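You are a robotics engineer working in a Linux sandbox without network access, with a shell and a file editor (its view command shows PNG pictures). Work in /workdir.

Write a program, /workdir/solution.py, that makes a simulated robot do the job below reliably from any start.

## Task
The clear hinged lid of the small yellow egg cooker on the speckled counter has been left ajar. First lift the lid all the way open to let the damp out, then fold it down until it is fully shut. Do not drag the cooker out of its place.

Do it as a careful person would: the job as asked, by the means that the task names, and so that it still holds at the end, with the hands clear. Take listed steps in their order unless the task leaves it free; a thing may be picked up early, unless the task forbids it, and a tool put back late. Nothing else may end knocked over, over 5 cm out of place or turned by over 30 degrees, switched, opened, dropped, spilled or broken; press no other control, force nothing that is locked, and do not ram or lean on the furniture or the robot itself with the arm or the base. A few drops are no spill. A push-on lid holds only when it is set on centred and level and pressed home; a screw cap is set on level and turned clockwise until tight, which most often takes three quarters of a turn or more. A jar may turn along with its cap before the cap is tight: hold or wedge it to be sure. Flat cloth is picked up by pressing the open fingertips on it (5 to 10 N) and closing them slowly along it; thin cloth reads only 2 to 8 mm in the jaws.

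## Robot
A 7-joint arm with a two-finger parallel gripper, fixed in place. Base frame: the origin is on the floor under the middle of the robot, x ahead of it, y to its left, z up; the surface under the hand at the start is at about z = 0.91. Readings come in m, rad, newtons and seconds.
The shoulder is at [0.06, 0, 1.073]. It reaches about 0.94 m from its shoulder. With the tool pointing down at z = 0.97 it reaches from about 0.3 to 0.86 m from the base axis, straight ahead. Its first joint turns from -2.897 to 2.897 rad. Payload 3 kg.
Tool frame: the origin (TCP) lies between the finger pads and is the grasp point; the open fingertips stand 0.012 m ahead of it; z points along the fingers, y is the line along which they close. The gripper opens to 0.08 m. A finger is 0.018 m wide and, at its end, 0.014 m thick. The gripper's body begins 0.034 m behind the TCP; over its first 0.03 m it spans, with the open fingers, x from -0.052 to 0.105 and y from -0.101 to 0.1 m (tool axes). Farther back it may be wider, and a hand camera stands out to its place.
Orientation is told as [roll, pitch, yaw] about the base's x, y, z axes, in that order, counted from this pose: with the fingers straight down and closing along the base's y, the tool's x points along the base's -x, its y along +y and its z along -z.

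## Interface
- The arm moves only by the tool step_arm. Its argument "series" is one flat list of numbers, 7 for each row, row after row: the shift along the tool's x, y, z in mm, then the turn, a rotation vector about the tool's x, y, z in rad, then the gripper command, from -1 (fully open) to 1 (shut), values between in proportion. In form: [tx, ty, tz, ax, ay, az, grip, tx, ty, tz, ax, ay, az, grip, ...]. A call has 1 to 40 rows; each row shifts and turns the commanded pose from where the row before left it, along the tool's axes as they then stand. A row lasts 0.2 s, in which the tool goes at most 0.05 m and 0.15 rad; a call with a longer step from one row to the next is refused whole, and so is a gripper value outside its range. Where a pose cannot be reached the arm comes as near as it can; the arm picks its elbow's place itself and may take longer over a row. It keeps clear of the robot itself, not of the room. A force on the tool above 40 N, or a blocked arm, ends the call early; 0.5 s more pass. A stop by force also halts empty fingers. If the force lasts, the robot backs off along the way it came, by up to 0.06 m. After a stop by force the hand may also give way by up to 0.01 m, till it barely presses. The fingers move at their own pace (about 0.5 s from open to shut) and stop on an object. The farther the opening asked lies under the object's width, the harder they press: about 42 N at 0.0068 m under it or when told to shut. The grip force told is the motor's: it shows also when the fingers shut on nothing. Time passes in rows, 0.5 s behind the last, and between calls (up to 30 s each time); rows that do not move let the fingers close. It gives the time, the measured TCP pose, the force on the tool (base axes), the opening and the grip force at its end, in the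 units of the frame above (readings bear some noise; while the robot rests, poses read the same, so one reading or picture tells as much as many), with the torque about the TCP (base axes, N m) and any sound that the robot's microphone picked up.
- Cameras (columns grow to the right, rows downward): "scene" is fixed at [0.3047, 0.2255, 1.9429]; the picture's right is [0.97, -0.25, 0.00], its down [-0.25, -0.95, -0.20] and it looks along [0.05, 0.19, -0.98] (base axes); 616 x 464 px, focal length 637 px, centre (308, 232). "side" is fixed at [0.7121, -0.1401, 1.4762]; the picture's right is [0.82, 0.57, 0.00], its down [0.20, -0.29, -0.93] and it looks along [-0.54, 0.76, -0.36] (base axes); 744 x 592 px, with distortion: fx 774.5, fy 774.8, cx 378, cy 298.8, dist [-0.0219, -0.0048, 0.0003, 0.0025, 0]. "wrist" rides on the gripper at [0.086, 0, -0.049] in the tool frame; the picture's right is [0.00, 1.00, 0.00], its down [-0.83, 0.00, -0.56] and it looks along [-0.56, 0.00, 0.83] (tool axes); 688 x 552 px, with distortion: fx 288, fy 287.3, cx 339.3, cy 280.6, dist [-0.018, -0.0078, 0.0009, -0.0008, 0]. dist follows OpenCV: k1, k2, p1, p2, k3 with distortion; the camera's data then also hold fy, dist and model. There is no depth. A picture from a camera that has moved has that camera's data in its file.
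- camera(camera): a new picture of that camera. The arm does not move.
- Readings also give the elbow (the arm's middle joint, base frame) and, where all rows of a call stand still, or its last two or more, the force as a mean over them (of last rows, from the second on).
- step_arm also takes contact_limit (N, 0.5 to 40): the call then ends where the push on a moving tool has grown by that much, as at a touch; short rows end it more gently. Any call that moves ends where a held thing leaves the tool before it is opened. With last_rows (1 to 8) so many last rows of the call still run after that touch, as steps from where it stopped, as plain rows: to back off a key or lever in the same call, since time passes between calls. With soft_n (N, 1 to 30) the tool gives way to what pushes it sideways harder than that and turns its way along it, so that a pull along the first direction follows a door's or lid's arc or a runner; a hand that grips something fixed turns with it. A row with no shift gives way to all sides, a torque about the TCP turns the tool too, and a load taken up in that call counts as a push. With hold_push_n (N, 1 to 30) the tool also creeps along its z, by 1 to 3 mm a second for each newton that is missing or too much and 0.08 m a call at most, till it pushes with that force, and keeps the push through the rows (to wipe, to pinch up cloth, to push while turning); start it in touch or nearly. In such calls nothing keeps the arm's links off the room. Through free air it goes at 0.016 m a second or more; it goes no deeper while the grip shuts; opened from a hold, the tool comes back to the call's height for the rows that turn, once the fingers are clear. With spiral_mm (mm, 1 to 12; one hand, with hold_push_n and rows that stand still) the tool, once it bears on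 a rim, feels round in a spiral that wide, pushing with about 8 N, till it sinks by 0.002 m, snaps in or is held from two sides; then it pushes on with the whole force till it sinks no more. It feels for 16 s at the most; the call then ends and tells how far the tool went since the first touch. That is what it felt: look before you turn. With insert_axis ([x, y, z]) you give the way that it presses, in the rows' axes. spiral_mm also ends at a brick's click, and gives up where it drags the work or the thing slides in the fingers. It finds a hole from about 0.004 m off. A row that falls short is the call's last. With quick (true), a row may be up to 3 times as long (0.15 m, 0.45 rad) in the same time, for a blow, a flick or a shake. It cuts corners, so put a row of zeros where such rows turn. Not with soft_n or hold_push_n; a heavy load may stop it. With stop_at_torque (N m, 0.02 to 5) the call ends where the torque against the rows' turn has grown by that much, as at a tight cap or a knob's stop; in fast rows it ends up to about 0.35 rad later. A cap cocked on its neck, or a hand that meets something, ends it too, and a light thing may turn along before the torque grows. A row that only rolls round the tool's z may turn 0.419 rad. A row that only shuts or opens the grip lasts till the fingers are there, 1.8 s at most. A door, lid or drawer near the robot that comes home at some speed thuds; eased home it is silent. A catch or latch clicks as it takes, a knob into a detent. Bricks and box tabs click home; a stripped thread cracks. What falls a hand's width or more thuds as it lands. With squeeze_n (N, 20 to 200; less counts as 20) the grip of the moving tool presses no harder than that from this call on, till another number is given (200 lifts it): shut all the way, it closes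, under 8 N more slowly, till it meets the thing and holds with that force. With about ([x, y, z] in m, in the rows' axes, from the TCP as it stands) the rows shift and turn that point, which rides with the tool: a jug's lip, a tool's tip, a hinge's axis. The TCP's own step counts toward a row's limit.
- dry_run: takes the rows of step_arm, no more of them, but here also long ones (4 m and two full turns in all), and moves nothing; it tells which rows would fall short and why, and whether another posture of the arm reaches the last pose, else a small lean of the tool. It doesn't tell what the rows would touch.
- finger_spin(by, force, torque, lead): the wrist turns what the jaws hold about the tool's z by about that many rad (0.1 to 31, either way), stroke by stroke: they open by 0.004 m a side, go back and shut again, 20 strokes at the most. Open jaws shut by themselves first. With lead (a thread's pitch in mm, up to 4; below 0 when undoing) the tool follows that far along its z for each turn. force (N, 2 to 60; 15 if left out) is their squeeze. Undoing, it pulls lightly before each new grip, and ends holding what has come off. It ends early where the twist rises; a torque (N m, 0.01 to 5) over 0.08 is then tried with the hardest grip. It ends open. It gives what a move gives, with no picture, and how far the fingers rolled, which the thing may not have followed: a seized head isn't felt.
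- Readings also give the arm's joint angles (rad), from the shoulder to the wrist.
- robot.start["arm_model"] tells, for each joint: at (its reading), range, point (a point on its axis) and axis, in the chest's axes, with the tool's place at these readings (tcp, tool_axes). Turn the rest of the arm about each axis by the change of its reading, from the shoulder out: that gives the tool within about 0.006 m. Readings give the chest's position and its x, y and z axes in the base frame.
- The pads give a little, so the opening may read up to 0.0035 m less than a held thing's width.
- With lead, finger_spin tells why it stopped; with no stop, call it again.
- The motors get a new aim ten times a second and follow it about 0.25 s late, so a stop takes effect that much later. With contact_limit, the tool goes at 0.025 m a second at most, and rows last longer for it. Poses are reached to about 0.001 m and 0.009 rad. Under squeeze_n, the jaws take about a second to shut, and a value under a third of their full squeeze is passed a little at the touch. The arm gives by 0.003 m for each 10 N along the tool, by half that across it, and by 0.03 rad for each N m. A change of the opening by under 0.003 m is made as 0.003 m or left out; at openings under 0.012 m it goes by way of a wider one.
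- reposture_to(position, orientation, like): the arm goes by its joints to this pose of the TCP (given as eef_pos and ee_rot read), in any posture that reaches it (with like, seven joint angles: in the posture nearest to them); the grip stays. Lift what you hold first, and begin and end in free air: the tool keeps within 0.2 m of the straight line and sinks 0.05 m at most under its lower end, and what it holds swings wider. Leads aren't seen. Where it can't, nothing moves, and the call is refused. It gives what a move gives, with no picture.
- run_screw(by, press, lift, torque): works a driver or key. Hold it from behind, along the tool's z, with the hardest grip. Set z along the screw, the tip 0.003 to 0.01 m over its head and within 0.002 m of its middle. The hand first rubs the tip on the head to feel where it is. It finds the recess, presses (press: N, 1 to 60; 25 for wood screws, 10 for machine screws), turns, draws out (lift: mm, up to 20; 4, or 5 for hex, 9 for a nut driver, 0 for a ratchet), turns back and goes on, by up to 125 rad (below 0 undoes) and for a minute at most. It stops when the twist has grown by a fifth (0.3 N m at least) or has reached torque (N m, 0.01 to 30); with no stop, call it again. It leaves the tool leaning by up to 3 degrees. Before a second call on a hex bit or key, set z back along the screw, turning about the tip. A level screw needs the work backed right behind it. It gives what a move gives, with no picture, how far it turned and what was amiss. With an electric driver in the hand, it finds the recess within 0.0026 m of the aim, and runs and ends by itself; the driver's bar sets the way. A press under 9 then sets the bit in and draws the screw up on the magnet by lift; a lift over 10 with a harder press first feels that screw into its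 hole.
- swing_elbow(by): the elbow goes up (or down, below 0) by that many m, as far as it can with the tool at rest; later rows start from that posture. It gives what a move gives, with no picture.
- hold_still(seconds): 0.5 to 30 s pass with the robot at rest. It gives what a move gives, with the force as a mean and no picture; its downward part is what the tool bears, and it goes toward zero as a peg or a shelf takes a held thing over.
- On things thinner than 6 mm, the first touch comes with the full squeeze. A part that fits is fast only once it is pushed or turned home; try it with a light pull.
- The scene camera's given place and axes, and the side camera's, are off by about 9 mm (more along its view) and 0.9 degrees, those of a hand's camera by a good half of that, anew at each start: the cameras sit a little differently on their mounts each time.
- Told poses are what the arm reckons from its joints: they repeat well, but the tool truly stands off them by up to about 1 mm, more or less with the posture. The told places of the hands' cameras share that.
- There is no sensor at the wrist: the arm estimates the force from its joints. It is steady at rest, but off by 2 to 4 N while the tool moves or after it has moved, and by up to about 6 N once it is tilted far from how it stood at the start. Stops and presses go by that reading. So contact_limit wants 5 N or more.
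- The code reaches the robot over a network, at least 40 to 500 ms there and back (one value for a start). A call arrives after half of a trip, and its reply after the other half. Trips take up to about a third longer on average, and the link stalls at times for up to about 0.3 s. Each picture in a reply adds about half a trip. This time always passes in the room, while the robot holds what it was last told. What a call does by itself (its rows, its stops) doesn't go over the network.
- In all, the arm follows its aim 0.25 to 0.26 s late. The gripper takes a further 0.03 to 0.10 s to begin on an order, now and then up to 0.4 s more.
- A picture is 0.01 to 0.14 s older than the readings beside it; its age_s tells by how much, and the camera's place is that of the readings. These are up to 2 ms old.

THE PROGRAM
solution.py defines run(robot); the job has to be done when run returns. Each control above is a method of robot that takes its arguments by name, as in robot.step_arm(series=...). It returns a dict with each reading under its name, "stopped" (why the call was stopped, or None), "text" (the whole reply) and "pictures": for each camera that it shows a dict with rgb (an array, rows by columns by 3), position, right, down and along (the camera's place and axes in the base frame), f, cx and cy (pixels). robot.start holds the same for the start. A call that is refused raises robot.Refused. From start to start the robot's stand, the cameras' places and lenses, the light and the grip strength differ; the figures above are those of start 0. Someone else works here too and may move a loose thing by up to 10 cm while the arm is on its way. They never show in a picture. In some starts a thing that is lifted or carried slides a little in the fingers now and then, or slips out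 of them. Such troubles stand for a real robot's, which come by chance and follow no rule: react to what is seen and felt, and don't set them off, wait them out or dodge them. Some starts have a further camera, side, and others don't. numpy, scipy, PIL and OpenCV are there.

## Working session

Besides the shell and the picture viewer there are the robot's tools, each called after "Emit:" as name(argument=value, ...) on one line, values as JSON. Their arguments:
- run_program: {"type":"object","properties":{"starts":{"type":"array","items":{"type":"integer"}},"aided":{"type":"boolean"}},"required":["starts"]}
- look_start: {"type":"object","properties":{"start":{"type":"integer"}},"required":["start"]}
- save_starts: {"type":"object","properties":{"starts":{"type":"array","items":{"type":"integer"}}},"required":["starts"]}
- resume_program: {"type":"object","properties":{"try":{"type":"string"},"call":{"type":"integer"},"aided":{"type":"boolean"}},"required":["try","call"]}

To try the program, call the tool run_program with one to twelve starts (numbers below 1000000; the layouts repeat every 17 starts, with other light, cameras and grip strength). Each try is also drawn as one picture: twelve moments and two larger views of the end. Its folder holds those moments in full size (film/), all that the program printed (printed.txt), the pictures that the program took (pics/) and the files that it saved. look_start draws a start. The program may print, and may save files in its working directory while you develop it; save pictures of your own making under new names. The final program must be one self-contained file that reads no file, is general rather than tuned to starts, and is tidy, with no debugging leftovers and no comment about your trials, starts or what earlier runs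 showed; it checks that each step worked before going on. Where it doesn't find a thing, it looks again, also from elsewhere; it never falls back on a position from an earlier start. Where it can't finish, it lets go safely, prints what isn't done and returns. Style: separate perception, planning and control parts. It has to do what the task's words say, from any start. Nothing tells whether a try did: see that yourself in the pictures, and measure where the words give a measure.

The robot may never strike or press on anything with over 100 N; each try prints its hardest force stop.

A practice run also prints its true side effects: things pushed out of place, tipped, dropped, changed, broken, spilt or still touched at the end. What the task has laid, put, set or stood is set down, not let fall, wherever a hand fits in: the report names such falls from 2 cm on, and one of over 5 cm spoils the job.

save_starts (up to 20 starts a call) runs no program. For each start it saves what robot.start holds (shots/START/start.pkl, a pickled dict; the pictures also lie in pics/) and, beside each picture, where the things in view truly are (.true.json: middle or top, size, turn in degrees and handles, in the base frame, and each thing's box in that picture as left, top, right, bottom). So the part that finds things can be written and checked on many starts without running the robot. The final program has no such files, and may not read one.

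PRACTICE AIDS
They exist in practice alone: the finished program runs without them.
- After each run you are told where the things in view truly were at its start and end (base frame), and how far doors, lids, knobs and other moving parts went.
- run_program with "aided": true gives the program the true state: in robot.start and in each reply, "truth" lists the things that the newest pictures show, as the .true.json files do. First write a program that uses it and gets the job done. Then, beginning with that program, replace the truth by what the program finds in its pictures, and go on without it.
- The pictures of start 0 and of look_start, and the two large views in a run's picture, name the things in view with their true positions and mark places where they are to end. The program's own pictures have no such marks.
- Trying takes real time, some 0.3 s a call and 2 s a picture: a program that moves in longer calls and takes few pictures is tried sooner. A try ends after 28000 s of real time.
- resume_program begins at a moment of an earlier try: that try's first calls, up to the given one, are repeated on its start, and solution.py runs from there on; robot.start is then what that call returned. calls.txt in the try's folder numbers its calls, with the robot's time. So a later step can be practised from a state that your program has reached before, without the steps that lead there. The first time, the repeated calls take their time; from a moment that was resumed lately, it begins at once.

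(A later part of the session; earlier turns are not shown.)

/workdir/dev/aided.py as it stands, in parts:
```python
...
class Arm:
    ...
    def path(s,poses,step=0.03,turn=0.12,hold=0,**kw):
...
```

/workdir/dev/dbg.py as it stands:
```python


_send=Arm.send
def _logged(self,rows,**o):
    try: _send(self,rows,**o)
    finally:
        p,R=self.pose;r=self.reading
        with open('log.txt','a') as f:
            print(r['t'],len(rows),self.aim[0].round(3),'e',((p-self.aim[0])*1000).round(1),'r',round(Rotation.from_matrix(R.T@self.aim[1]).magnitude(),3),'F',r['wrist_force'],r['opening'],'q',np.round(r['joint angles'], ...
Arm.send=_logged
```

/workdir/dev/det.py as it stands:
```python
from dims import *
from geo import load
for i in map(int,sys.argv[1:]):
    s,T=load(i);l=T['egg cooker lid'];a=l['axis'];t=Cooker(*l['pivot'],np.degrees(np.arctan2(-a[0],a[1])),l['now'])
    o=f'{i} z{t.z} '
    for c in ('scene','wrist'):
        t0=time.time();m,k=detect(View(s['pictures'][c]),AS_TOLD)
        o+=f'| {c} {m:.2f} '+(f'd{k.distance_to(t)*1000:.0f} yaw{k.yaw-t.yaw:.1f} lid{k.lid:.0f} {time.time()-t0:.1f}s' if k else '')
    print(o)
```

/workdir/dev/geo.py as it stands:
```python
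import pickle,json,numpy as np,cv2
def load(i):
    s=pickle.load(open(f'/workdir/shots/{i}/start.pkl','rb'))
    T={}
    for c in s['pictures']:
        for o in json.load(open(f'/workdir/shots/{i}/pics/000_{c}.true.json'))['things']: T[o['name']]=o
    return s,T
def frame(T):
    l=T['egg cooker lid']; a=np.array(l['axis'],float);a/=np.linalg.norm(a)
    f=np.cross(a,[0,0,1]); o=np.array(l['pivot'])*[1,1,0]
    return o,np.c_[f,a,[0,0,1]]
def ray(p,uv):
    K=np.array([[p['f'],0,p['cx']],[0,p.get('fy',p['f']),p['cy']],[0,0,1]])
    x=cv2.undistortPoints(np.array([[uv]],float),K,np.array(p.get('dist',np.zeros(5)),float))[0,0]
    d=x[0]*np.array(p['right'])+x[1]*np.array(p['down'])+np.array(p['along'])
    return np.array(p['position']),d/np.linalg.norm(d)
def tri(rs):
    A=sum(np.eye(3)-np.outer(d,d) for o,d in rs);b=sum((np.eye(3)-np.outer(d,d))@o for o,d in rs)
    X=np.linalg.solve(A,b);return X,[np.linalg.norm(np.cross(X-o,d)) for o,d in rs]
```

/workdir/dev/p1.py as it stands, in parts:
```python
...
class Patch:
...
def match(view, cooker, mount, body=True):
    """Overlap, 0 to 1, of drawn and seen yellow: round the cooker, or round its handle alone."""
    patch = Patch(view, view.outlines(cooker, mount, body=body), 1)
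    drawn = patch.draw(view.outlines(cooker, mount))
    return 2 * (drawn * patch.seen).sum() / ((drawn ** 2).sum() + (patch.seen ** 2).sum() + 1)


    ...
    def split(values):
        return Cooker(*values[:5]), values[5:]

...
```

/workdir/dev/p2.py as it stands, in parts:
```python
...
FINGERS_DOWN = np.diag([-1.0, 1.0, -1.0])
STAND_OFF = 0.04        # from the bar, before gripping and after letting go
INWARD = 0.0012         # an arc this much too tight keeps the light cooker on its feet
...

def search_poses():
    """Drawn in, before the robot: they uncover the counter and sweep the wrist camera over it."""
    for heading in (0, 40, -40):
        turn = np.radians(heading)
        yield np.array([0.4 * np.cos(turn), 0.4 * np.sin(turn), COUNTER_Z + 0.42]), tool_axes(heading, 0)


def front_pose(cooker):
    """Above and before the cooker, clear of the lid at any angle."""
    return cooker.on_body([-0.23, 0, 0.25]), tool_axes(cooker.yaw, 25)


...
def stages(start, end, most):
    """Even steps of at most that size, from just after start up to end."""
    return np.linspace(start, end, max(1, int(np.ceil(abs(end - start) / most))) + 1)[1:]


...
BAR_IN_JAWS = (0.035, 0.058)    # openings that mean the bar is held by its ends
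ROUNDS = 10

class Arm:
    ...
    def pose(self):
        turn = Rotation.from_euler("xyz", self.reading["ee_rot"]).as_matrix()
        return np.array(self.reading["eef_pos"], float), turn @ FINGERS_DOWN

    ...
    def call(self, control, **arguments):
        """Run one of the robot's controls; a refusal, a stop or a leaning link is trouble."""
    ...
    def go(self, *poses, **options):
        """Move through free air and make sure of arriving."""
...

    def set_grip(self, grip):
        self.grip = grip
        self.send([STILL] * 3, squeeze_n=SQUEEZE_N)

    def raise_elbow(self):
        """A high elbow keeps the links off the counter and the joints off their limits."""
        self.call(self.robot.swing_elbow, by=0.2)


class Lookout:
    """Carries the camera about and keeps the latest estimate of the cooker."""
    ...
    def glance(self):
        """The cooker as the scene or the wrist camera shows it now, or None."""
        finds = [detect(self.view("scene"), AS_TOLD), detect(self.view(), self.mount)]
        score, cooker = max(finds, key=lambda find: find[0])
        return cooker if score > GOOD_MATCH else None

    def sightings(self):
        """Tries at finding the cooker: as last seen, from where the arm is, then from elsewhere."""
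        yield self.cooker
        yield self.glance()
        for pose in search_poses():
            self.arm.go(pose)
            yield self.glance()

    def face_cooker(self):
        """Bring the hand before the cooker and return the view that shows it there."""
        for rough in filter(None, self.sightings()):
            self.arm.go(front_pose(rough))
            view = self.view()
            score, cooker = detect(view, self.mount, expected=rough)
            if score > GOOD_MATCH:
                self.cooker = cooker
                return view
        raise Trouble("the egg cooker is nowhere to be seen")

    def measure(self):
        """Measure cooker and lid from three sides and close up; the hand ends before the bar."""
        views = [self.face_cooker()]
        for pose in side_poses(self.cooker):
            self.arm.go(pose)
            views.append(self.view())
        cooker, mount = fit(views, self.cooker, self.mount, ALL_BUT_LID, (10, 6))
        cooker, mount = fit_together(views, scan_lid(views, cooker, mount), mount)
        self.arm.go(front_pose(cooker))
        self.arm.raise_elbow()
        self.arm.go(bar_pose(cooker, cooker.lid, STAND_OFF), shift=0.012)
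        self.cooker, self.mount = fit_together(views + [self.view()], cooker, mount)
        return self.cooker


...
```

```bash
cd /workdir && cut -c1-420 runs/013_start110/log.txt | head -14; head -14 runs/013_start110/calls.txt; echo; grep -n "\['" runs/013_*/log.txt | cut -c1-60,150-500; echo; cut -c1-200 runs/013_start3/log.txt | tail -28
```

```text
3.1 24 [0.03  0.435 1.344] e [0. 0. 0.] r 0.0 F [-0.9, 1.3, 0.2] 0.08 q [ 1.48 -0.3   0.12  1.68  0.04  1.76  1.61] stopped in row 1: the arm was blocked (arm near the robot's body); the commanded pose is now the measured one ['stops so far:1', "stopped in row 1:the arm was blocked (arm near the robot's body); the commanded pose is now the measured one"]
6.3 24 [0.03  0.434 1.345] e [0. 0. 0.] r 0.0 F [0.0, -0.7, -1.0] 0.08 q [ 1.48 -0.3   0.13  1.68  0.04  1.76  1.61] stopped in row 2: the arm was blocked (arm near the robot's body); the commanded pose is now the measured one ['the forearm leant on something, up to 12 N:', 'stops so far:2', "stopped in row 2:the arm was blocked (arm near the robot's body); the commanded pose is now the measured one"]
14.1 24 [0.4  0.   1.33] e [ 0.  -0.1 -0.5] r 0.002 F [-1.8, 3.4, -2.5] 0.08 q [ 1.36 -0.96 -0.63  1.92 -0.56  2.02  0.7 ]  ['stops so far:2']
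20.7 17 [0.338 0.356 1.228] e [ 0.4  0.8 -1.3] r 0.005 F [-2.3, 0.0, -2.7] 0.08 q [ 1.84 -0.8  -0.67  2.34 -0.72  1.13  0.64]  ['stops so far:2']
24.3 7 [0.41  0.308 1.198] e [ 0.6  0.6 -0.8] r 0.004 F [-2.7, 1.4, -0.6] 0.08 q [ 2.02 -0.9  -0.96  2.16 -0.66  1.39 -0.14]  ['stops so far:2']
28.5 13 [0.273 0.44  1.198] e [ 0.5  1.  -1.4] r 0.005 F [-1.5, -0.4, 0.1] 0.08 q [ 1.94 -0.39 -0.64  2.09 -0.44  1.3   1.24]  ['stops so far:2']
32.0 7 [0.332 0.357 1.228] e [ 0.3  0.4 -1.8] r 0.001 F [-0.5, 0.6, -1.4] 0.08 q [ 1.88 -0.83 -0.68  2.34 -0.75  1.16  0.68]  ['stops so far:2']
37.2 11 [0.372 0.398 1.125] e [ 0.9  0.4 -1. ] r 0.003 F [-2.3, 0.6, -2.4] 0.08 q [ 1.08 -0.35 -0.16  2.44 -0.17  0.65  0.24]  ['stops so far:2']
41.2 10 [0.383 0.41  1.089] e [ 0.6  0.1 -0.8] r 0.002 F [-1.5, -0.9, -1.9] 0.08 q [ 1.07 -0.26 -0.16  2.45 -0.16  0.55  0.23]  ['stops so far:2']
44.1 3 [0.383 0.41  1.089] e [ 0.3  0.5 -0.4] r 0.004 F [-3.8, -1.8, -0.4] 0.0513 q [ 1.07 -0.26 -0.16  2.45 -0.17  0.55  0.23]  ['stops so far:2']
48.0 8 [0.409 0.437 1.127] e [ 0.3  0.3 -0.4] r 0.004 F [-1.9, -0.2, -0.2] 0.0513 q [ 1.06 -0.21 -0.16  2.33 -0.16  0.54  0.22]  ['stops so far:2']
51.2 8 [0.441 0.469 1.154] e [ 0.7  0.3 -0.7] r 0.003 F [-1.6, -0.5, -2.0] 0.0511 q [ 1.06 -0.12 -0.16  2.2  -0.15  0.49  0.2 ]  ['stops so far:2']
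52.9 3 [0.441 0.469 1.154] e [ 0.8  0.4 -0.7] r 0.004 F [-2.6, -0.1, -2.1] 0.08 q [ 1.06 -0.12 -0.16  2.2  -0.15  0.49  0.2 ]  ['stops so far:2']
54.5 3 [0.441 0.469 1.154] e [ 0.8  0.4 -0.7] r 0.004 F [-2.6, 0.0, -2.3] 0.08 q [ 1.06 -0.12 -0.16  2.2  -0.15  0.49  0.2 ]  ['stops so far:2']
1 0.2 s camera
2 1.5 s camera
3 3.1 s step_arm
4 3.5 s camera
5 4.6 s camera
6 6.3 s step_arm
7 6.7 s camera
8 7.8 s camera
9 14.1 s step_arm
10 14.6 s camera
11 15.7 s camera
12 20.7 s step_arm
13 21.1 s camera
14 24.3 s step_arm

runs/013_start110/log.txt:1:3.1 24 [0.03  0.435 1.344] e [0.ed in row 1: the arm was blocked (arm near the robot's body); the commanded pose is now the measured one ['stops so far:1', "stopped in row 1:the arm was blocked (arm near the robot's body); the commanded pose is now the measured one"]
runs/013_start110/log.txt:2:6.3 24 [0.03  0.434 1.345] e [0.ped in row 2: the arm was blocked (arm near the robot's body); the commanded pose is now the measured one ['the forearm leant on something, up to 12 N:', 'stops so far:2', "stopped in row 2:the arm was blocked (arm near the robot's body); the commanded pose is now the measured one"]
runs/013_start110/log.txt:3:14.1 24 [0.4  0.   1.33] e [ 0. ]  ['stops so far:2']
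runs/013_start110/log.txt:4:20.7 17 [0.338 0.356 1.228] e [ .64]  ['stops so far:2']
runs/013_start110/log.txt:5:24.3 7 [0.41  0.308 1.198] e [ 014]  ['stops so far:2']
runs/013_start110/log.txt:6:28.5 13 [0.273 0.44  1.198] e [ .24]  ['stops so far:2']
runs/013_start110/log.txt:7:32.0 7 [0.332 0.357 1.228] e [ 068]  ['stops so far:2']
runs/013_start110/log.txt:8:37.2 11 [0.372 0.398 1.125] e [ .24]  ['stops so far:2']
runs/013_start110/log.txt:9:41.2 10 [0.383 0.41  1.089] e [ 0.23]  ['stops so far:2']
runs/013_start110/log.txt:10:44.1 3 [0.383 0.41  1.089] e [   0.23]  ['stops so far:2']
runs/013_start110/log.txt:11:48.0 8 [0.409 0.437 1.127] e [   0.22]  ['stops so far:2']
runs/013_start110/log.txt:12:51.2 8 [0.441 0.469 1.154] e [   0.2 ]  ['stops so far:2']
runs/013_start110/log.txt:13:52.9 3 [0.441 0.469 1.154] e [ 0.2 ]  ['stops so far:2']
runs/013_start110/log.txt:14:54.5 3 [0.441 0.469 1.154] e [ .2 ]  ['stops so far:2']
runs/013_start110/log.txt:15:56.4 5 [0.426 0.454 1.188] e [ .21]  ['stops so far:2']
runs/013_start110/log.txt:16:58.8 7 [0.332 0.358 1.229] e [ .25]  ['stops so far:2']
runs/013_start110/log.txt:17:62.4 7 [0.407 0.298 1.199] e [ 0.6 ]  ['stops so far:2']
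runs/013_start110/log.txt:18:66.7 13 [0.271 0.43  1.199] e [ 1.02]  ['stops so far:2']
runs/013_start110/log.txt:19:70.2 7 [0.332 0.356 1.228] e [ .28]  ['stops so far:2']
runs/013_start110/log.txt:20:75.1 13 [0.425 0.453 1.189] e [0.23]  ['stops so far:2']
runs/013_start110/log.txt:21:79.1 10 [0.441 0.468 1.155] e [ 0.21]  ['stops so far:2']
runs/013_start110/log.txt:22:81.8 3 [0.441 0.468 1.155] e [   0.22]  ['stops so far:2']
runs/013_start110/log.txt:23:86.0 9 [0.486 0.515 1.169] e [  0.16]  ['stops so far:2']
runs/013_start110/log.txt:24:89.8 9 [0.531 0.562 1.16 ] e [ 0.1 ]  ['stops so far:2']
runs/013_start110/log.txt:25:92.2 7 [0.542 0.572 1.155] e [   0.05]  ['stops so far:2']
runs/013_start110/log.txt:26:93.7 3 [0.539 0.57  1.157] e [  0.06]  ['stops so far:2']
runs/013_start110/log.txt:27:95.4 3 [0.539 0.57  1.157] e [ .06]  ['stops so far:2']
runs/013_start110/log.txt:28:97.3 5 [0.519 0.549 1.185] e [ .11]  ['stops so far:2']
runs/013_start110/log.txt:29:100.6 12 [0.332 0.356 1.228] e 0.3 ]  ['stops so far:2']
runs/013_start110/log.txt:30:107.3 17 [0.4  0.   1.33] e [-037]  ['stops so far:2']
runs/013_start110/log.txt:31:112.9 12 [0.306 0.257 1.33 ] e  0.23]  ['stops so far:2']
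runs/013_start110/log.txt:32:120.3 22 [ 0.306 -0.257  1.33 ]99  0.56]  ['stops so far:2']
runs/013_start110/log.txt:33:129.1 27 [0.305 0.378 1.228] e  0.39]  ['stops so far:2']
runs/013_start110/log.txt:34:130.3 2 [0.305 0.378 1.228] e [0.38]  ['stops so far:2']
runs/013_start110/log.txt:35:133.9 7 [0.407 0.298 1.198] e [-0.53]  ['stops so far:2']
runs/013_start110/log.txt:36:138.2 13 [0.271 0.43  1.198] e .04]  ['stops so far:2']
runs/013_start110/log.txt:37:141.7 7 [0.332 0.357 1.228] e [33]  ['stops so far:2']
runs/013_start110/log.txt:38:148.7 24 [0.519 0.549 1.186] e  0.1 ]  ['stops so far:2']
runs/013_start110/log.txt:39:152.8 10 [0.54  0.57  1.158] e  0.04]  ['stops so far:2']
runs/013_start110/log.txt:40:155.5 3 [0.54  0.57  1.158] e [  0.04]  ['stops so far:2']
runs/013_start110/log.txt:41:159.3 10 [0.493 0.522 1.169] e    0.15]  ['stops so far:2']
runs/013_start110/log.txt:42:163.3 10 [0.446 0.474 1.157] e 9  0.24]  ['stops so far:2']
runs/013_start110/log.txt:43:167.1 10 [0.405 0.432 1.122] e   0.29]  ['stops so far:2']
runs/013_start110/log.txt:44:171.0 10 [0.375 0.402 1.069] e 0.32]  ['stops so far:2']
runs/013_start110/log.txt:45:174.8 10 [0.36  0.387 1.005] e 5   0.28]  ['stops so far:2']
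runs/013_start110/log.txt:46:176.5 3 [0.36  0.387 1.005] e []  ['stops so far:2']
runs/013_start110/log.txt:47:178.4 5 [0.353 0.379 1.043] e [ 0.3 ]  ['stops so far:2']
runs/013_start110/log.txt:48:181.1 9 [0.331 0.357 1.228] e [0.35]  ['stops so far:2']
runs/013_start110/log.txt:49:184.7 8 [0.407 0.297 1.198] e [0.5 ]  ['stops so far:2']
runs/013_start110/log.txt:50:189.0 13 [0.27  0.429 1.198] e  1.06]  ['stops so far:2']
runs/013_start110/log.txt:51:192.4 7 [0.332 0.356 1.228] e [ 0.37]  ['stops so far:2']
runs/013_start110/log.txt:52:198.3 17 [0.352 0.377 1.045] e 0.22]  ['stops so far:2']
runs/013_start110/log.txt:53:202.3 10 [0.36  0.385 1.006] e  0.21]  ['stops so far:2']
runs/013_start110/log.txt:54:205.1 3 [0.36  0.385 1.006] e [  0.21]  ['stops so far:2']
runs/013_start110/log.txt:55:206.5 2 [0.361 0.386 1.009] e [  0.21]  ['stops so far:2']
runs/013_start110/log.txt:56:210.0 13 [0.359 0.385 0.993] e 9  0.2 ]  ['stops so far:2']
runs/013_start110/log.txt:57:211.6 3 [0.359 0.385 0.991] e [  0.2 ]  ['stops so far:2']
runs/013_start110/log.txt:58:213.8 3 [0.359 0.385 0.991] e [ 0.2 ]  ['stops so far:2']
runs/013_start110/log.txt:59:216.0 6 [0.352 0.377 1.03 ] e [.21]  ['stops so far:2']
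runs/013_start110/log.txt:60:218.9 10 [0.332 0.356 1.229] e  0.23]  ['stops so far:2']
runs/013_start110/log.txt:61:222.2 7 [0.407 0.297 1.199] e [0.6 ]  ['stops so far:2']
runs/013_start110/log.txt:62:226.4 13 [0.27  0.428 1.199] e   1.01]  ['stops so far:2']
runs/013_start110/log.txt:63:229.9 7 [0.332 0.355 1.228] e [.27]  ['stops so far:2']
runs/013_start110/log.txt:64:235.6 18 [0.352 0.376 1.034] e  0.23]  ['stops so far:2']
runs/013_start110/log.txt:65:239.3 9 [0.332 0.355 1.228] e [.28]  ['stops so far:2']

133.2 24 [ 0.804 -0.029  1.186] e [ 0.8 -0.8  0.2] r 0.005 F [-1.1, 0.5, 0.9] 0.08 q [ 0.38  0.26 -0.44  1.77  0.37  0.36 -0.31]  
137.0 10 [ 0.834 -0.028  1.158] e [ 1.2 -1.1  1.2] r 0.005 F [-1.4, 0.2, 0.1] 0.08 q [ 0.32  0.38 -0.39  1.66  0.44  0.35 -0.35]  
139.2 3 [ 0.834 -0.028  1.158] e [ 1.2 -1.   1.2] r 0.005 F [-1.2, 0.8, -0.2] 0.0513 q [ 0.32  0.38 -0.39  1.66  0.44  0.35 -0.35]  
143.0 10 [ 0.767 -0.029  1.17 ] e [ 1.  -0.9  0.5] r 0.008 F [-1.0, 1.3, -0.6] 0.0511 q [ 0.41  0.17 -0.47  1.88  0.26  0.42 -0.24]  
146.7 10 [ 0.7   -0.03   1.158] e [ 1.8 -1.3 -0.6] r 0.007 F [1.4, 0.6, -2.6] 0.0511 q [ 0.43 -0.02 -0.48  2.08  0.07  0.49 -0.12]  
150.4 10 [ 0.641 -0.031  1.123] e [ 1.8 -1.2 -0.7] r 0.009 F [1.5, 1.9, -2.1] 0.0511 q [ 0.41 -0.15 -0.46  2.26 -0.04  0.53 -0.05]  
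154.1 10 [ 0.598 -0.032  1.07 ] e [ 2.  -0.1 -0.4] r 0.008 F [2.0, 1.3, -2.0] 0.0511 q [ 0.44 -0.19 -0.5   2.4  -0.11  0.53 -0.01]  
157.8 10 [ 0.577 -0.032  1.006] e [ 1.6 -1.  -0.9] r 0.005 F [-3.2, -0.1, 0.6] 0.0511 q [ 0.44 -0.12 -0.52  2.47 -0.06  0.5  -0.04]  
159.4 3 [ 0.577 -0.032  1.006] e [ 2.  -1.1 -0.1] r 0.004 F [-0.6, -0.7, 1.3] 0.08 q [ 0.44 -0.12 -0.52  2.46 -0.06  0.5  -0.04]  
161.4 6 [ 0.566 -0.033  1.044] e [ 1.4 -0.9 -0.2] r 0.004 F [-0.4, 0.2, 0.2] 0.08 q [ 0.42 -0.22 -0.48  2.46 -0.13  0.61  0.01]  
163.9 9 [ 0.536 -0.033  1.229] e [ 0.8 -1.8  0.3] r 0.004 F [0.1, 0.2, -0.8] 0.08 q [ 0.37 -0.55 -0.37  2.31 -0.23  0.92  0.09]  
167.2 8 [ 0.549 -0.131  1.199] e [ 0.8 -1.3 -0.8] r 0.007 F [-0.8, 1.3, 1.3] 0.08 q [ 0.59 -0.38 -0.78  2.06 -0.12  1.21 -0.81]  
171.1 13 [0.539 0.059 1.199] e [ 0.7 -1.4 -0.1] r 0.005 F [1.7, -0.6, 1.8] 0.08 q [ 0.38 -0.35 -0.18  2.15 -0.22  1.18  0.83]  
174.2 7 [ 0.534 -0.037  1.228] e [ 1.6 -1.8 -0.3] r 0.005 F [0.0, -0.5, 0.0] 0.08 q [ 0.46 -0.58 -0.46  2.31 -0.28  0.93  0.08]  
179.7 17 [ 0.563 -0.035  1.046] e [ 1.5 -1.2 -0.7] r 0.005 F [-1.1, -0.9, 1.8] 0.08 q [ 0.34 -0.23 -0.42  2.47 -0.1   0.6  -0.06]  
183.3 10 [ 0.574 -0.034  1.007] e [ 1.9 -0.5 -0.1] r 0.006 F [-0.6, 0.4, -0.3] 0.08 q [ 0.36 -0.12 -0.44  2.48 -0.04  0.5  -0.1 ]  
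185.5 3 [ 0.574 -0.034  1.007] e [ 1.7 -0.6 -0.2] r 0.006 F [0.0, 0.1, 0.5] 0.0515 q [ 0.36 -0.12 -0.44  2.48 -0.04  0.5  -0.1 ]  
186.7 2 [ 0.576 -0.034  1.008] e [ 0.6 -0.6 -0.3] r 0.003 F [-5.4, 0.4, 1.3] 0.0515 q [ 0.36 -0.13 -0.44  2.47 -0.04  0.5  -0.1 ]  
190.1 13 [ 0.574 -0.034  0.992] e [ 1.1 -0.7  2.5] r 0.008 F [-6.3, -0.4, 5.2] 0.0515 q [ 0.37 -0.1  -0.44  2.48 -0.01  0.49 -0.12]  
191.5 3 [ 0.574 -0.034  0.991] e [ 1.3 -0.7  4.1] r 0.009 F [-5.9, -2.3, 9.2] 0.0515 q [ 0.37 -0.1  -0.44  2.48 -0.01  0.48 -0.12]  
193.5 3 [ 0.574 -0.034  0.991] e [ 1.2 -0.7  4. ] r 0.008 F [-0.5, -1.8, 0.1] 0.08 q [ 0.36 -0.1  -0.44  2.48 -0.02  0.49 -0.12]  
195.3 5 [ 0.563 -0.034  1.029] e [ 2.1 -0.9  0.2] r 0.008 F [-0.3, 0.7, 0.0] 0.08 q [ 0.34 -0.2  -0.42  2.47 -0.08  0.58 -0.07]  
198.0 10 [ 0.534 -0.036  1.228] e [ 1.3 -1.2  0.1] r 0.003 F [-0.9, 0.4, -0.1] 0.08 q [ 0.27 -0.54 -0.3   2.32 -0.16  0.91 -0.01]  
201.2 7 [ 0.549 -0.132  1.198] e [ 1. -1. -0.] r 0.007 F [-1.6, 0.1, 0.9] 0.08 q [ 0.47 -0.34 -0.69  2.05 -0.05  1.21 -0.86]  
205.1 13 [0.538 0.058 1.198] e [ 1.  -1.4 -0.3] r 0.007 F [0.2, 0.0, 0.5] 0.08 q [ 0.29 -0.35 -0.1   2.16 -0.19  1.18  0.8 ]  
208.2 7 [ 0.534 -0.038  1.228] e [ 0.7 -1.6 -0.3] r 0.005 F [-0.2, 0.7, -1.9] 0.08 q [ 0.38 -0.56 -0.4   2.32 -0.23  0.92  0.04]  
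213.9 18 [ 0.562 -0.036  1.034] e [ 2.1 -0.8 -0.1] r 0.009 F [-0.3, -0.9, 0.5] 0.08 q [ 0.18 -0.2  -0.26  2.47 -0.02  0.59 -0.12]  
217.3 9 [ 0.534 -0.037  1.228] e [ 1.  -1.7  0. ] r 0.009 F [-0.4, -0.8, -0.2] 0.08 q [ 0.14 -0.53 -0.2   2.33 -0.07  0.89 -0.08]  
```

View /workdir/runs/013_start110/film.png

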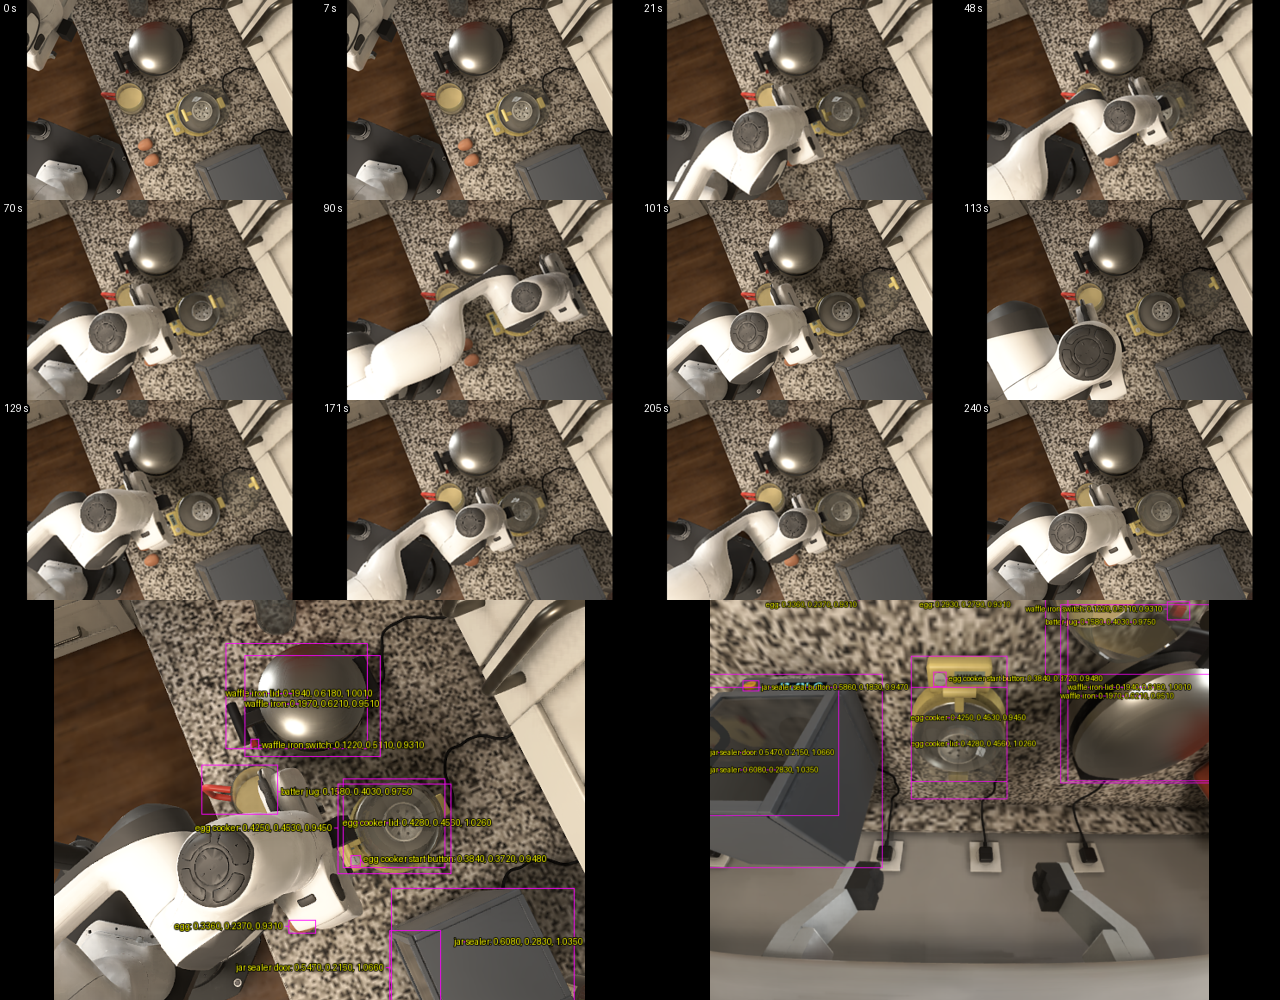

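```bash
cd /workdir && python - <<'E'
import re,numpy as np,glob
for d in ['runs/009_start110']+sorted(glob.glob('runs/013_*')):
    sw=[float(l.split()[1]) for l in open(d+'/calls.txt') if 'swing' in l]
    rows=[]
    for l in open(d+'/log.txt'):
        m=re.match(r'([\d.]+) \d+ \[.*?\] e \[(.*?)\] r ([\d.]+) F \[.*?\] ([\d.]+)',l)
        if float(m[4])>.07: rows.append([float(m[1]),*map(float,m[2].split()),float(m[3])*1000])
    r=np.array(rows);seg=np.searchsorted(sw,r[:,0])
    print(d)
    for s in np.unique(seg): print('  after',s,'swings: n',(seg==s).sum(),'median e',np.median(r[seg==s,1:],0).round(1))
E
```

```text
runs/009_start110
  after 0 swings: n 27 median e [-0.1  0.4 -0.4  4. ]
runs/013_start1
  after 0 swings: n 7 median e [-0.1 -0.5  0.   3. ]
  after 1 swings: n 9 median e [ 0.7 -0.9  0.1  5. ]
  after 2 swings: n 12 median e [ 0.6 -0.6 -0.4  4. ]
  after 3 swings: n 9 median e [-0.4 -0.1 -0.2  5. ]
  after 4 swings: n 8 median e [-0.2 -0.1  0.4  4. ]
  after 5 swings: n 2 median e [-0.3 -0.4  0.6  7. ]
runs/013_start110
  after 0 swings: n 7 median e [ 0.3  0.4 -0.8  2. ]
  after 1 swings: n 9 median e [ 0.6  0.1 -0.8  4. ]
  after 2 swings: n 13 median e [ 0.7  0.3 -1.2  5. ]
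  after 3 swings: n 8 median e [ 0.4  0.5 -0.4  4.5]
  after 4 swings: n 8 median e [ 0.2  0.2 -0.3  5. ]
  after 5 swings: n 2 median e [-0.  -0.2 -0.1  3.5]
runs/013_start2
  after 0 swings: n 7 median e [-0.1  0.2  0.   6. ]
  after 1 swings: n 9 median e [0.  0.1 0.2 4. ]
  after 2 swings: n 12 median e [ 0.1  0.3 -1.   3.5]
  after 3 swings: n 8 median e [ 0.1  0.2 -1.   3.5]
  after 4 swings: n 8 median e [-0.2  0.2 -0.3  3.5]
  after 5 swings: n 2 median e [ 0.1 -0.3 -0.2  3.5]
runs/013_start3
  after 0 swings: n 7 median e [-0.3 -0.5  0.6  4. ]
  after 1 swings: n 9 median e [-0.2 -0.8  0.8  2. ]
  after 2 swings: n 12 median e [ 0.2 -0.9  0.5  4. ]
  after 3 swings: n 8 median e [ 1.  -1.2 -0.1  5. ]
  after 4 swings: n 8 median e [ 1.2 -1.1 -0.   6.5]
  after 5 swings: n 2 median e [ 1.6 -1.2 -0.   9. ]
```

Emit:
save_starts(starts=[1700,1704,1708,1717,1721,1725,1734,1738,1742,1751,1755,1759,1768,1772,1776,1785,1789,1793,1802,1806])

```text
shots/1700: start.pkl, pics/000_scene.true.json, pics/000_wrist.true.json, pics/000_side.true.json
shots/1704: start.pkl, pics/000_scene.true.json, pics/000_wrist.true.json, pics/000_side.true.json
shots/1708: start.pkl, pics/000_scene.true.json, pics/000_wrist.true.json, pics/000_side.true.json
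shots/1717: start.pkl, pics/000_scene.true.json, pics/000_wrist.true.json, pics/000_side.true.json
shots/1721: start.pkl, pics/000_scene.true.json, pics/000_wrist.true.json, pics/000_side.true.json
shots/1725: start.pkl, pics/000_scene.true.json, pics/000_wrist.true.json, pics/000_side.true.json
shots/1734: start.pkl, pics/000_scene.true.json, pics/000_wrist.true.json, pics/000_side.true.json
shots/1738: start.pkl, pics/000_scene.true.json, pics/000_wrist.true.json, pics/000_side.true.json
shots/1742: start.pkl, pics/000_scene.true.json, pics/000_wrist.true.json, pics/000_side.true.json
shots/1751: start.pkl, pics/000_scene.true.json, pics/000_wrist.true.json, pics/000_side.true.json
shots/1755: start.pkl, pics/000_scene.true.json, pics/000_wrist.true.json, pics/000_side.true.json
shots/1759: start.pkl, pics/000_scene.true.json, pics/000_wrist.true.json, pics/000_side.true.json
shots/1768: start.pkl, pics/000_scene.true.json, pics/000_wrist.true.json, pics/000_side.true.json
shots/1772: start.pkl, pics/000_scene.true.json, pics/000_wrist.true.json, pics/000_side.true.json
shots/1776: start.pkl, pics/000_scene.true.json, pics/000_wrist.true.json, pics/000_side.true.json
shots/1785: start.pkl, pics/000_scene.true.json, pics/000_wrist.true.json, pics/000_side.true.json
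shots/1789: start.pkl, pics/000_scene.true.json, pics/000_wrist.true.json, pics/000_side.true.json
shots/1793: start.pkl, pics/000_scene.true.json, pics/000_wrist.true.json, pics/000_side.true.json
shots/1802: start.pkl, pics/000_scene.true.json, pics/000_wrist.true.json, pics/000_side.true.json
shots/1806: start.pkl, pics/000_scene.true.json, pics/000_wrist.true.json, pics/000_side.true.json
```

```bash
cd /workdir && S="1700 1704 1708 1717 1721 1725 1734 1738 1742 1751 1755 1759 1768 1772 1776 1785 1789 1793 1802 1806"; python - $S <<'E'
import pickle,numpy as np,sys
sys.path.insert(0,'dev')
from geo import load
for i in map(int,sys.argv[1:]):
    s,T=load(i);l=T['egg cooker lid']
    p=np.array(s['eef_pos'])
    print(i,np.round(l['pivot'],2),l['now'],p.round(2),'bearing',round(np.degrees(np.arctan2(p[1],p[0]-.06))),'r',round(np.hypot(p[0]-.06,p[1]),2),'along45',round((p[0]+p[1])/2**.5,2),np.round(s['joint angles'],2))
E
python dev/det.py $S
```

```text
1700 [0.49 0.52 0.98] 30.0 [0.29 0.26 1.32] bearing 49 r 0.35 along45 0.39 [ 0.67 -0.58  0.11  1.98  0.06  1.74  0.78]
1704 [0.49 0.52 0.98] 30.0 [0.25 0.39 1.39] bearing 64 r 0.43 along45 0.45 [ 1.05 -0.23  0.04  1.47  0.01  1.9   1.1 ]
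1708 [0.49 0.52 0.98] 30.0 [0.23 0.5  1.3 ] bearing 71 r 0.52 along45 0.51 [ 1.23 -0.08  0.02  1.56  0.    1.66  1.25]
1717 [0.49 0.52 0.98] 30.0 [0.08 0.37 1.33] bearing 87 r 0.37 along45 0.32 [ 1.17 -0.51  0.23  1.88  0.12  1.76  1.39]
1721 [0.49 0.52 0.98] 30.0 [0.39 0.22 1.4 ] bearing 33 r 0.39 along45 0.43 [ 0.46 -0.34  0.08  1.56  0.03  1.92  0.55]
1725 [0.49 0.52 0.98] 30.0 [0.19 0.36 1.4 ] bearing 70 r 0.39 along45 0.39 [ 1.08 -0.36  0.1   1.57  0.04  1.93  1.19]
1734 [0.49 0.52 0.98] 30.0 [0.42 0.06 1.33] bearing 10 r 0.36 along45 0.34 [ 0.02 -0.54  0.1   1.92  0.05  1.76  0.11]
1738 [0.49 0.52 0.98] 30.0 [0.38 0.1  1.34] bearing 17 r 0.33 along45 0.34 [ 0.06 -0.6   0.14  1.92  0.08  1.81  0.2 ]
1742 [0.49 0.52 0.98] 30.0 [0.35 0.4  1.34] bearing 54 r 0.49 along45 0.53 [ 0.93 -0.12  0.02  1.52  0.    1.75  0.95]
1751 [0.49 0.52 0.98] 30.0 [0.29 0.33 1.33] bearing 55 r 0.4 along45 0.44 [ 0.83 -0.42  0.09  1.84  0.04  1.72  0.92]
1755 [0.49 0.52 0.98] 30.0 [0.43 0.23 1.33] bearing 33 r 0.43 along45 0.47 [ 0.51 -0.32  0.05  1.73  0.01  1.73  0.56]
1759 [0.49 0.52 0.98] 30.0 [0.45 0.3  1.34] bearing 38 r 0.49 along45 0.53 [ 0.61 -0.13  0.05  1.52  0.01  1.75  0.66]
1768 [0.49 0.52 0.98] 30.0 [0.24 0.42 1.39] bearing 66 r 0.46 along45 0.47 [ 1.12 -0.14  0.04  1.39  0.    1.9   1.16]
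1772 [0.49 0.52 0.98] 30.0 [-0.01  0.49  1.33] bearing 98 r 0.49 along45 0.34 [ 1.58 -0.15  0.11  1.55  0.02  1.73  1.7 ]
1776 [0.49 0.52 0.98] 30.0 [0.32 0.34 1.31] bearing 53 r 0.43 along45 0.46 [ 0.86 -0.37  0.05  1.86  0.02  1.66  0.91]
1785 [0.49 0.52 0.98] 30.0 [0.31 0.32 1.41] bearing 52 r 0.41 along45 0.45 [ 0.79 -0.29  0.09  1.5   0.03  1.94  0.89]
1789 [0.49 0.52 0.98] 30.0 [0.43 0.09 1.33] bearing 14 r 0.38 along45 0.37 [ 0.1  -0.48  0.09  1.88  0.04  1.74  0.19]
1793 [0.49 0.52 0.98] 30.0 [0.43 0.23 1.31] bearing 32 r 0.43 along45 0.47 [ 0.49 -0.34  0.05  1.82  0.02  1.67  0.55]
1802 [0.49 0.52 0.98] 30.0 [0.14 0.47 1.34] bearing 80 r 0.47 along45 0.43 [ 1.34 -0.19  0.05  1.57  0.01  1.76  1.4 ]
1806 [0.49 0.52 0.98] 30.0 [0.   0.55 1.31] bearing 96 r 0.55 along45 0.39 [ 1.69  0.04 -0.02  1.41  0.    1.7   1.67]
1700 z0.978 | scene 0.97 d22 yaw1.3 lid30 0.5s| wrist 0.98 d8 yaw-0.1 lid30 0.5s
1704 z0.978 | scene 0.95 d10 yaw-0.1 lid31 0.4s| wrist 0.99 d6 yaw0.0 lid30 0.3s
1708 z0.978 | scene 0.94 d19 yaw-0.0 lid32 0.4s| wrist 0.98 d4 yaw-0.1 lid30 0.6s
1717 z0.978 | scene 0.96 d6 yaw0.0 lid30 0.5s| wrist 0.98 d10 yaw0.4 lid30 0.4s
1721 z0.978 | scene 0.94 d4 yaw1.0 lid30 0.5s| wrist 0.98 d5 yaw-0.0 lid30 0.6s
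1725 z0.978 | scene 0.97 d10 yaw0.6 lid30 0.4s| wrist 0.98 d8 yaw0.5 lid31 0.4s
1734 z0.978 | scene 0.95 d15 yaw1.4 lid31 0.5s| wrist 0.98 d7 yaw0.2 lid31 0.6s
1738 z0.978 | scene 0.97 d16 yaw1.0 lid30 0.5s| wrist 0.99 d9 yaw0.3 lid30 0.4s
1742 z0.978 | scene 0.95 d22 yaw1.1 lid30 0.3s| wrist 0.97 d3 yaw0.3 lid31 0.5s
1751 z0.978 | scene 0.97 d19 yaw0.1 lid30 0.3s| wrist 0.99 d6 yaw0.2 lid30 0.5s
1755 z0.978 | scene 0.96 d20 yaw-0.4 lid30 0.4s| wrist 0.98 d9 yaw0.1 lid31 0.4s
1759 z0.978 | scene 0.98 d14 yaw-0.8 lid30 0.4s| wrist 0.98 d3 yaw0.3 lid30 0.4s
1768 z0.978 | scene 0.97 d10 yaw0.9 lid30 0.4s| wrist 0.98 d7 yaw0.5 lid31 0.4s
1772 z0.978 | scene 0.97 d14 yaw0.9 lid29 0.5s| wrist 0.97 d19 yaw3.3 lid31 0.5s
1776 z0.978 | scene 0.98 d16 yaw0.7 lid31 0.4s| wrist 0.98 d6 yaw-0.2 lid30 0.5s
1785 z0.978 | scene 0.97 d21 yaw0.3 lid30 0.4s| wrist 0.98 d2 yaw0.2 lid30 0.5s
1789 z0.978 | scene 0.97 d10 yaw1.5 lid30 0.4s| wrist 0.99 d5 yaw0.4 lid30 0.6s
1793 z0.978 | scene 0.97 d18 yaw-0.2 lid29 0.5s| wrist 0.99 d4 yaw-0.3 lid31 0.5s
1802 z0.978 | scene 0.92 d10 yaw0.7 lid32 0.5s| wrist 0.98 d5 yaw0.3 lid31 0.4s
1806 z0.978 | scene 0.97 d4 yaw0.5 lid31 0.4s| wrist 0.98 d10 yaw2.1 lid31 0.5s
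```

```bash
cd /workdir && python - <<'E'
def sub(path,old,new):
    s=open(path).read();assert s.count(old)==1,(path,old,s.count(old));open(path,'w').write(s.replace(old,new))
p='dev/p2.py'
sub(p,'''STAND_OFF = 0.04 ''','''SHOULDER = np.array([0.06, 0.0, 1.073])
FRONT_SECTOR = 75.0     # degrees to either side; farther round, the forearm is near the robot's post
STAND_OFF = 0.04 ''')
sub(p,'''def search_poses():''','''def into_front_sector(pose):
    """An arc round the shoulder that brings a hand from beside the robot to before it."""
    spoke, axes = pose[0] - SHOULDER, pose[1]
    bearing = np.degrees(np.arctan2(spoke[1], spoke[0]))
    turns = stages(0, np.clip(bearing, -FRONT_SECTOR, FRONT_SECTOR) - bearing, 2)
    return [(SHOULDER + Rotation.from_euler("z", turn, degrees=True).apply(spoke), axes) for turn in turns]


def search_poses():''')
sub(p,'''    def set_grip(self, grip):''','''    def travel(self, pose):
        self.go(*into_front_sector(self.aim), pose)

    def set_grip(self, grip):''')
sub(p,'''    def raise_elbow(self):
        """A high elbow keeps the links off the counter and the joints off their limits."""
        self.call(self.robot.swing_elbow, by=0.2)
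''','''    def right_elbow(self):
        """Swing the elbow back up if it has wandered aside, where the joints run out of range."""
        if abs(self.reading["joint angles"][2]) > ELBOW_ASIDE:
            self.call(self.robot.swing_elbow, by=0.2)
''')
sub(p,'self.arm.raise_elbow()','self.arm.right_elbow()')
sub(p,'''ROUNDS = 10''','''ELBOW_ASIDE = 0.6               # rad of the upper arm's roll
ROUNDS = 10''')
sub(p,'''            self.arm.go(pose)
            yield self.glance()''','''            self.arm.travel(pose)
            yield self.glance()''')
sub(p,'''            self.arm.go(front_pose(rough))''','''            self.arm.travel(front_pose(rough))''')
s=open(p).read().replace('right_elbow','keep_elbow_up');open(p,'w').write(s)
E
cat > dev/inject2.py <<'E'


_n=[0]
_glance=Lookout.glance
def _g(self):
    _n[0]+=1
    return _glance(self) if _n[0]>1 else None
Lookout.glance=_g
E
cat dev/p1.py dev/p2.py dev/dbg.py dev/inject2.py > solution.py && python -c "
from solution import *
for p in into_front_sector((np.array([0.03,.435,1.344]),FINGERS_DOWN))+into_front_sector((np.array([0.4,.1,1.344]),FINGERS_DOWN)): print(p[0].round(3))"
```

```text
[0.044 0.436 1.344]
[0.059 0.436 1.344]
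[0.073 0.436 1.344]
[0.088 0.435 1.344]
[0.102 0.434 1.344]
[0.116 0.432 1.344]
[0.131 0.43  1.344]
[0.145 0.428 1.344]
[0.159 0.425 1.344]
[0.173 0.421 1.344]
[0.4   0.1   1.344]
```

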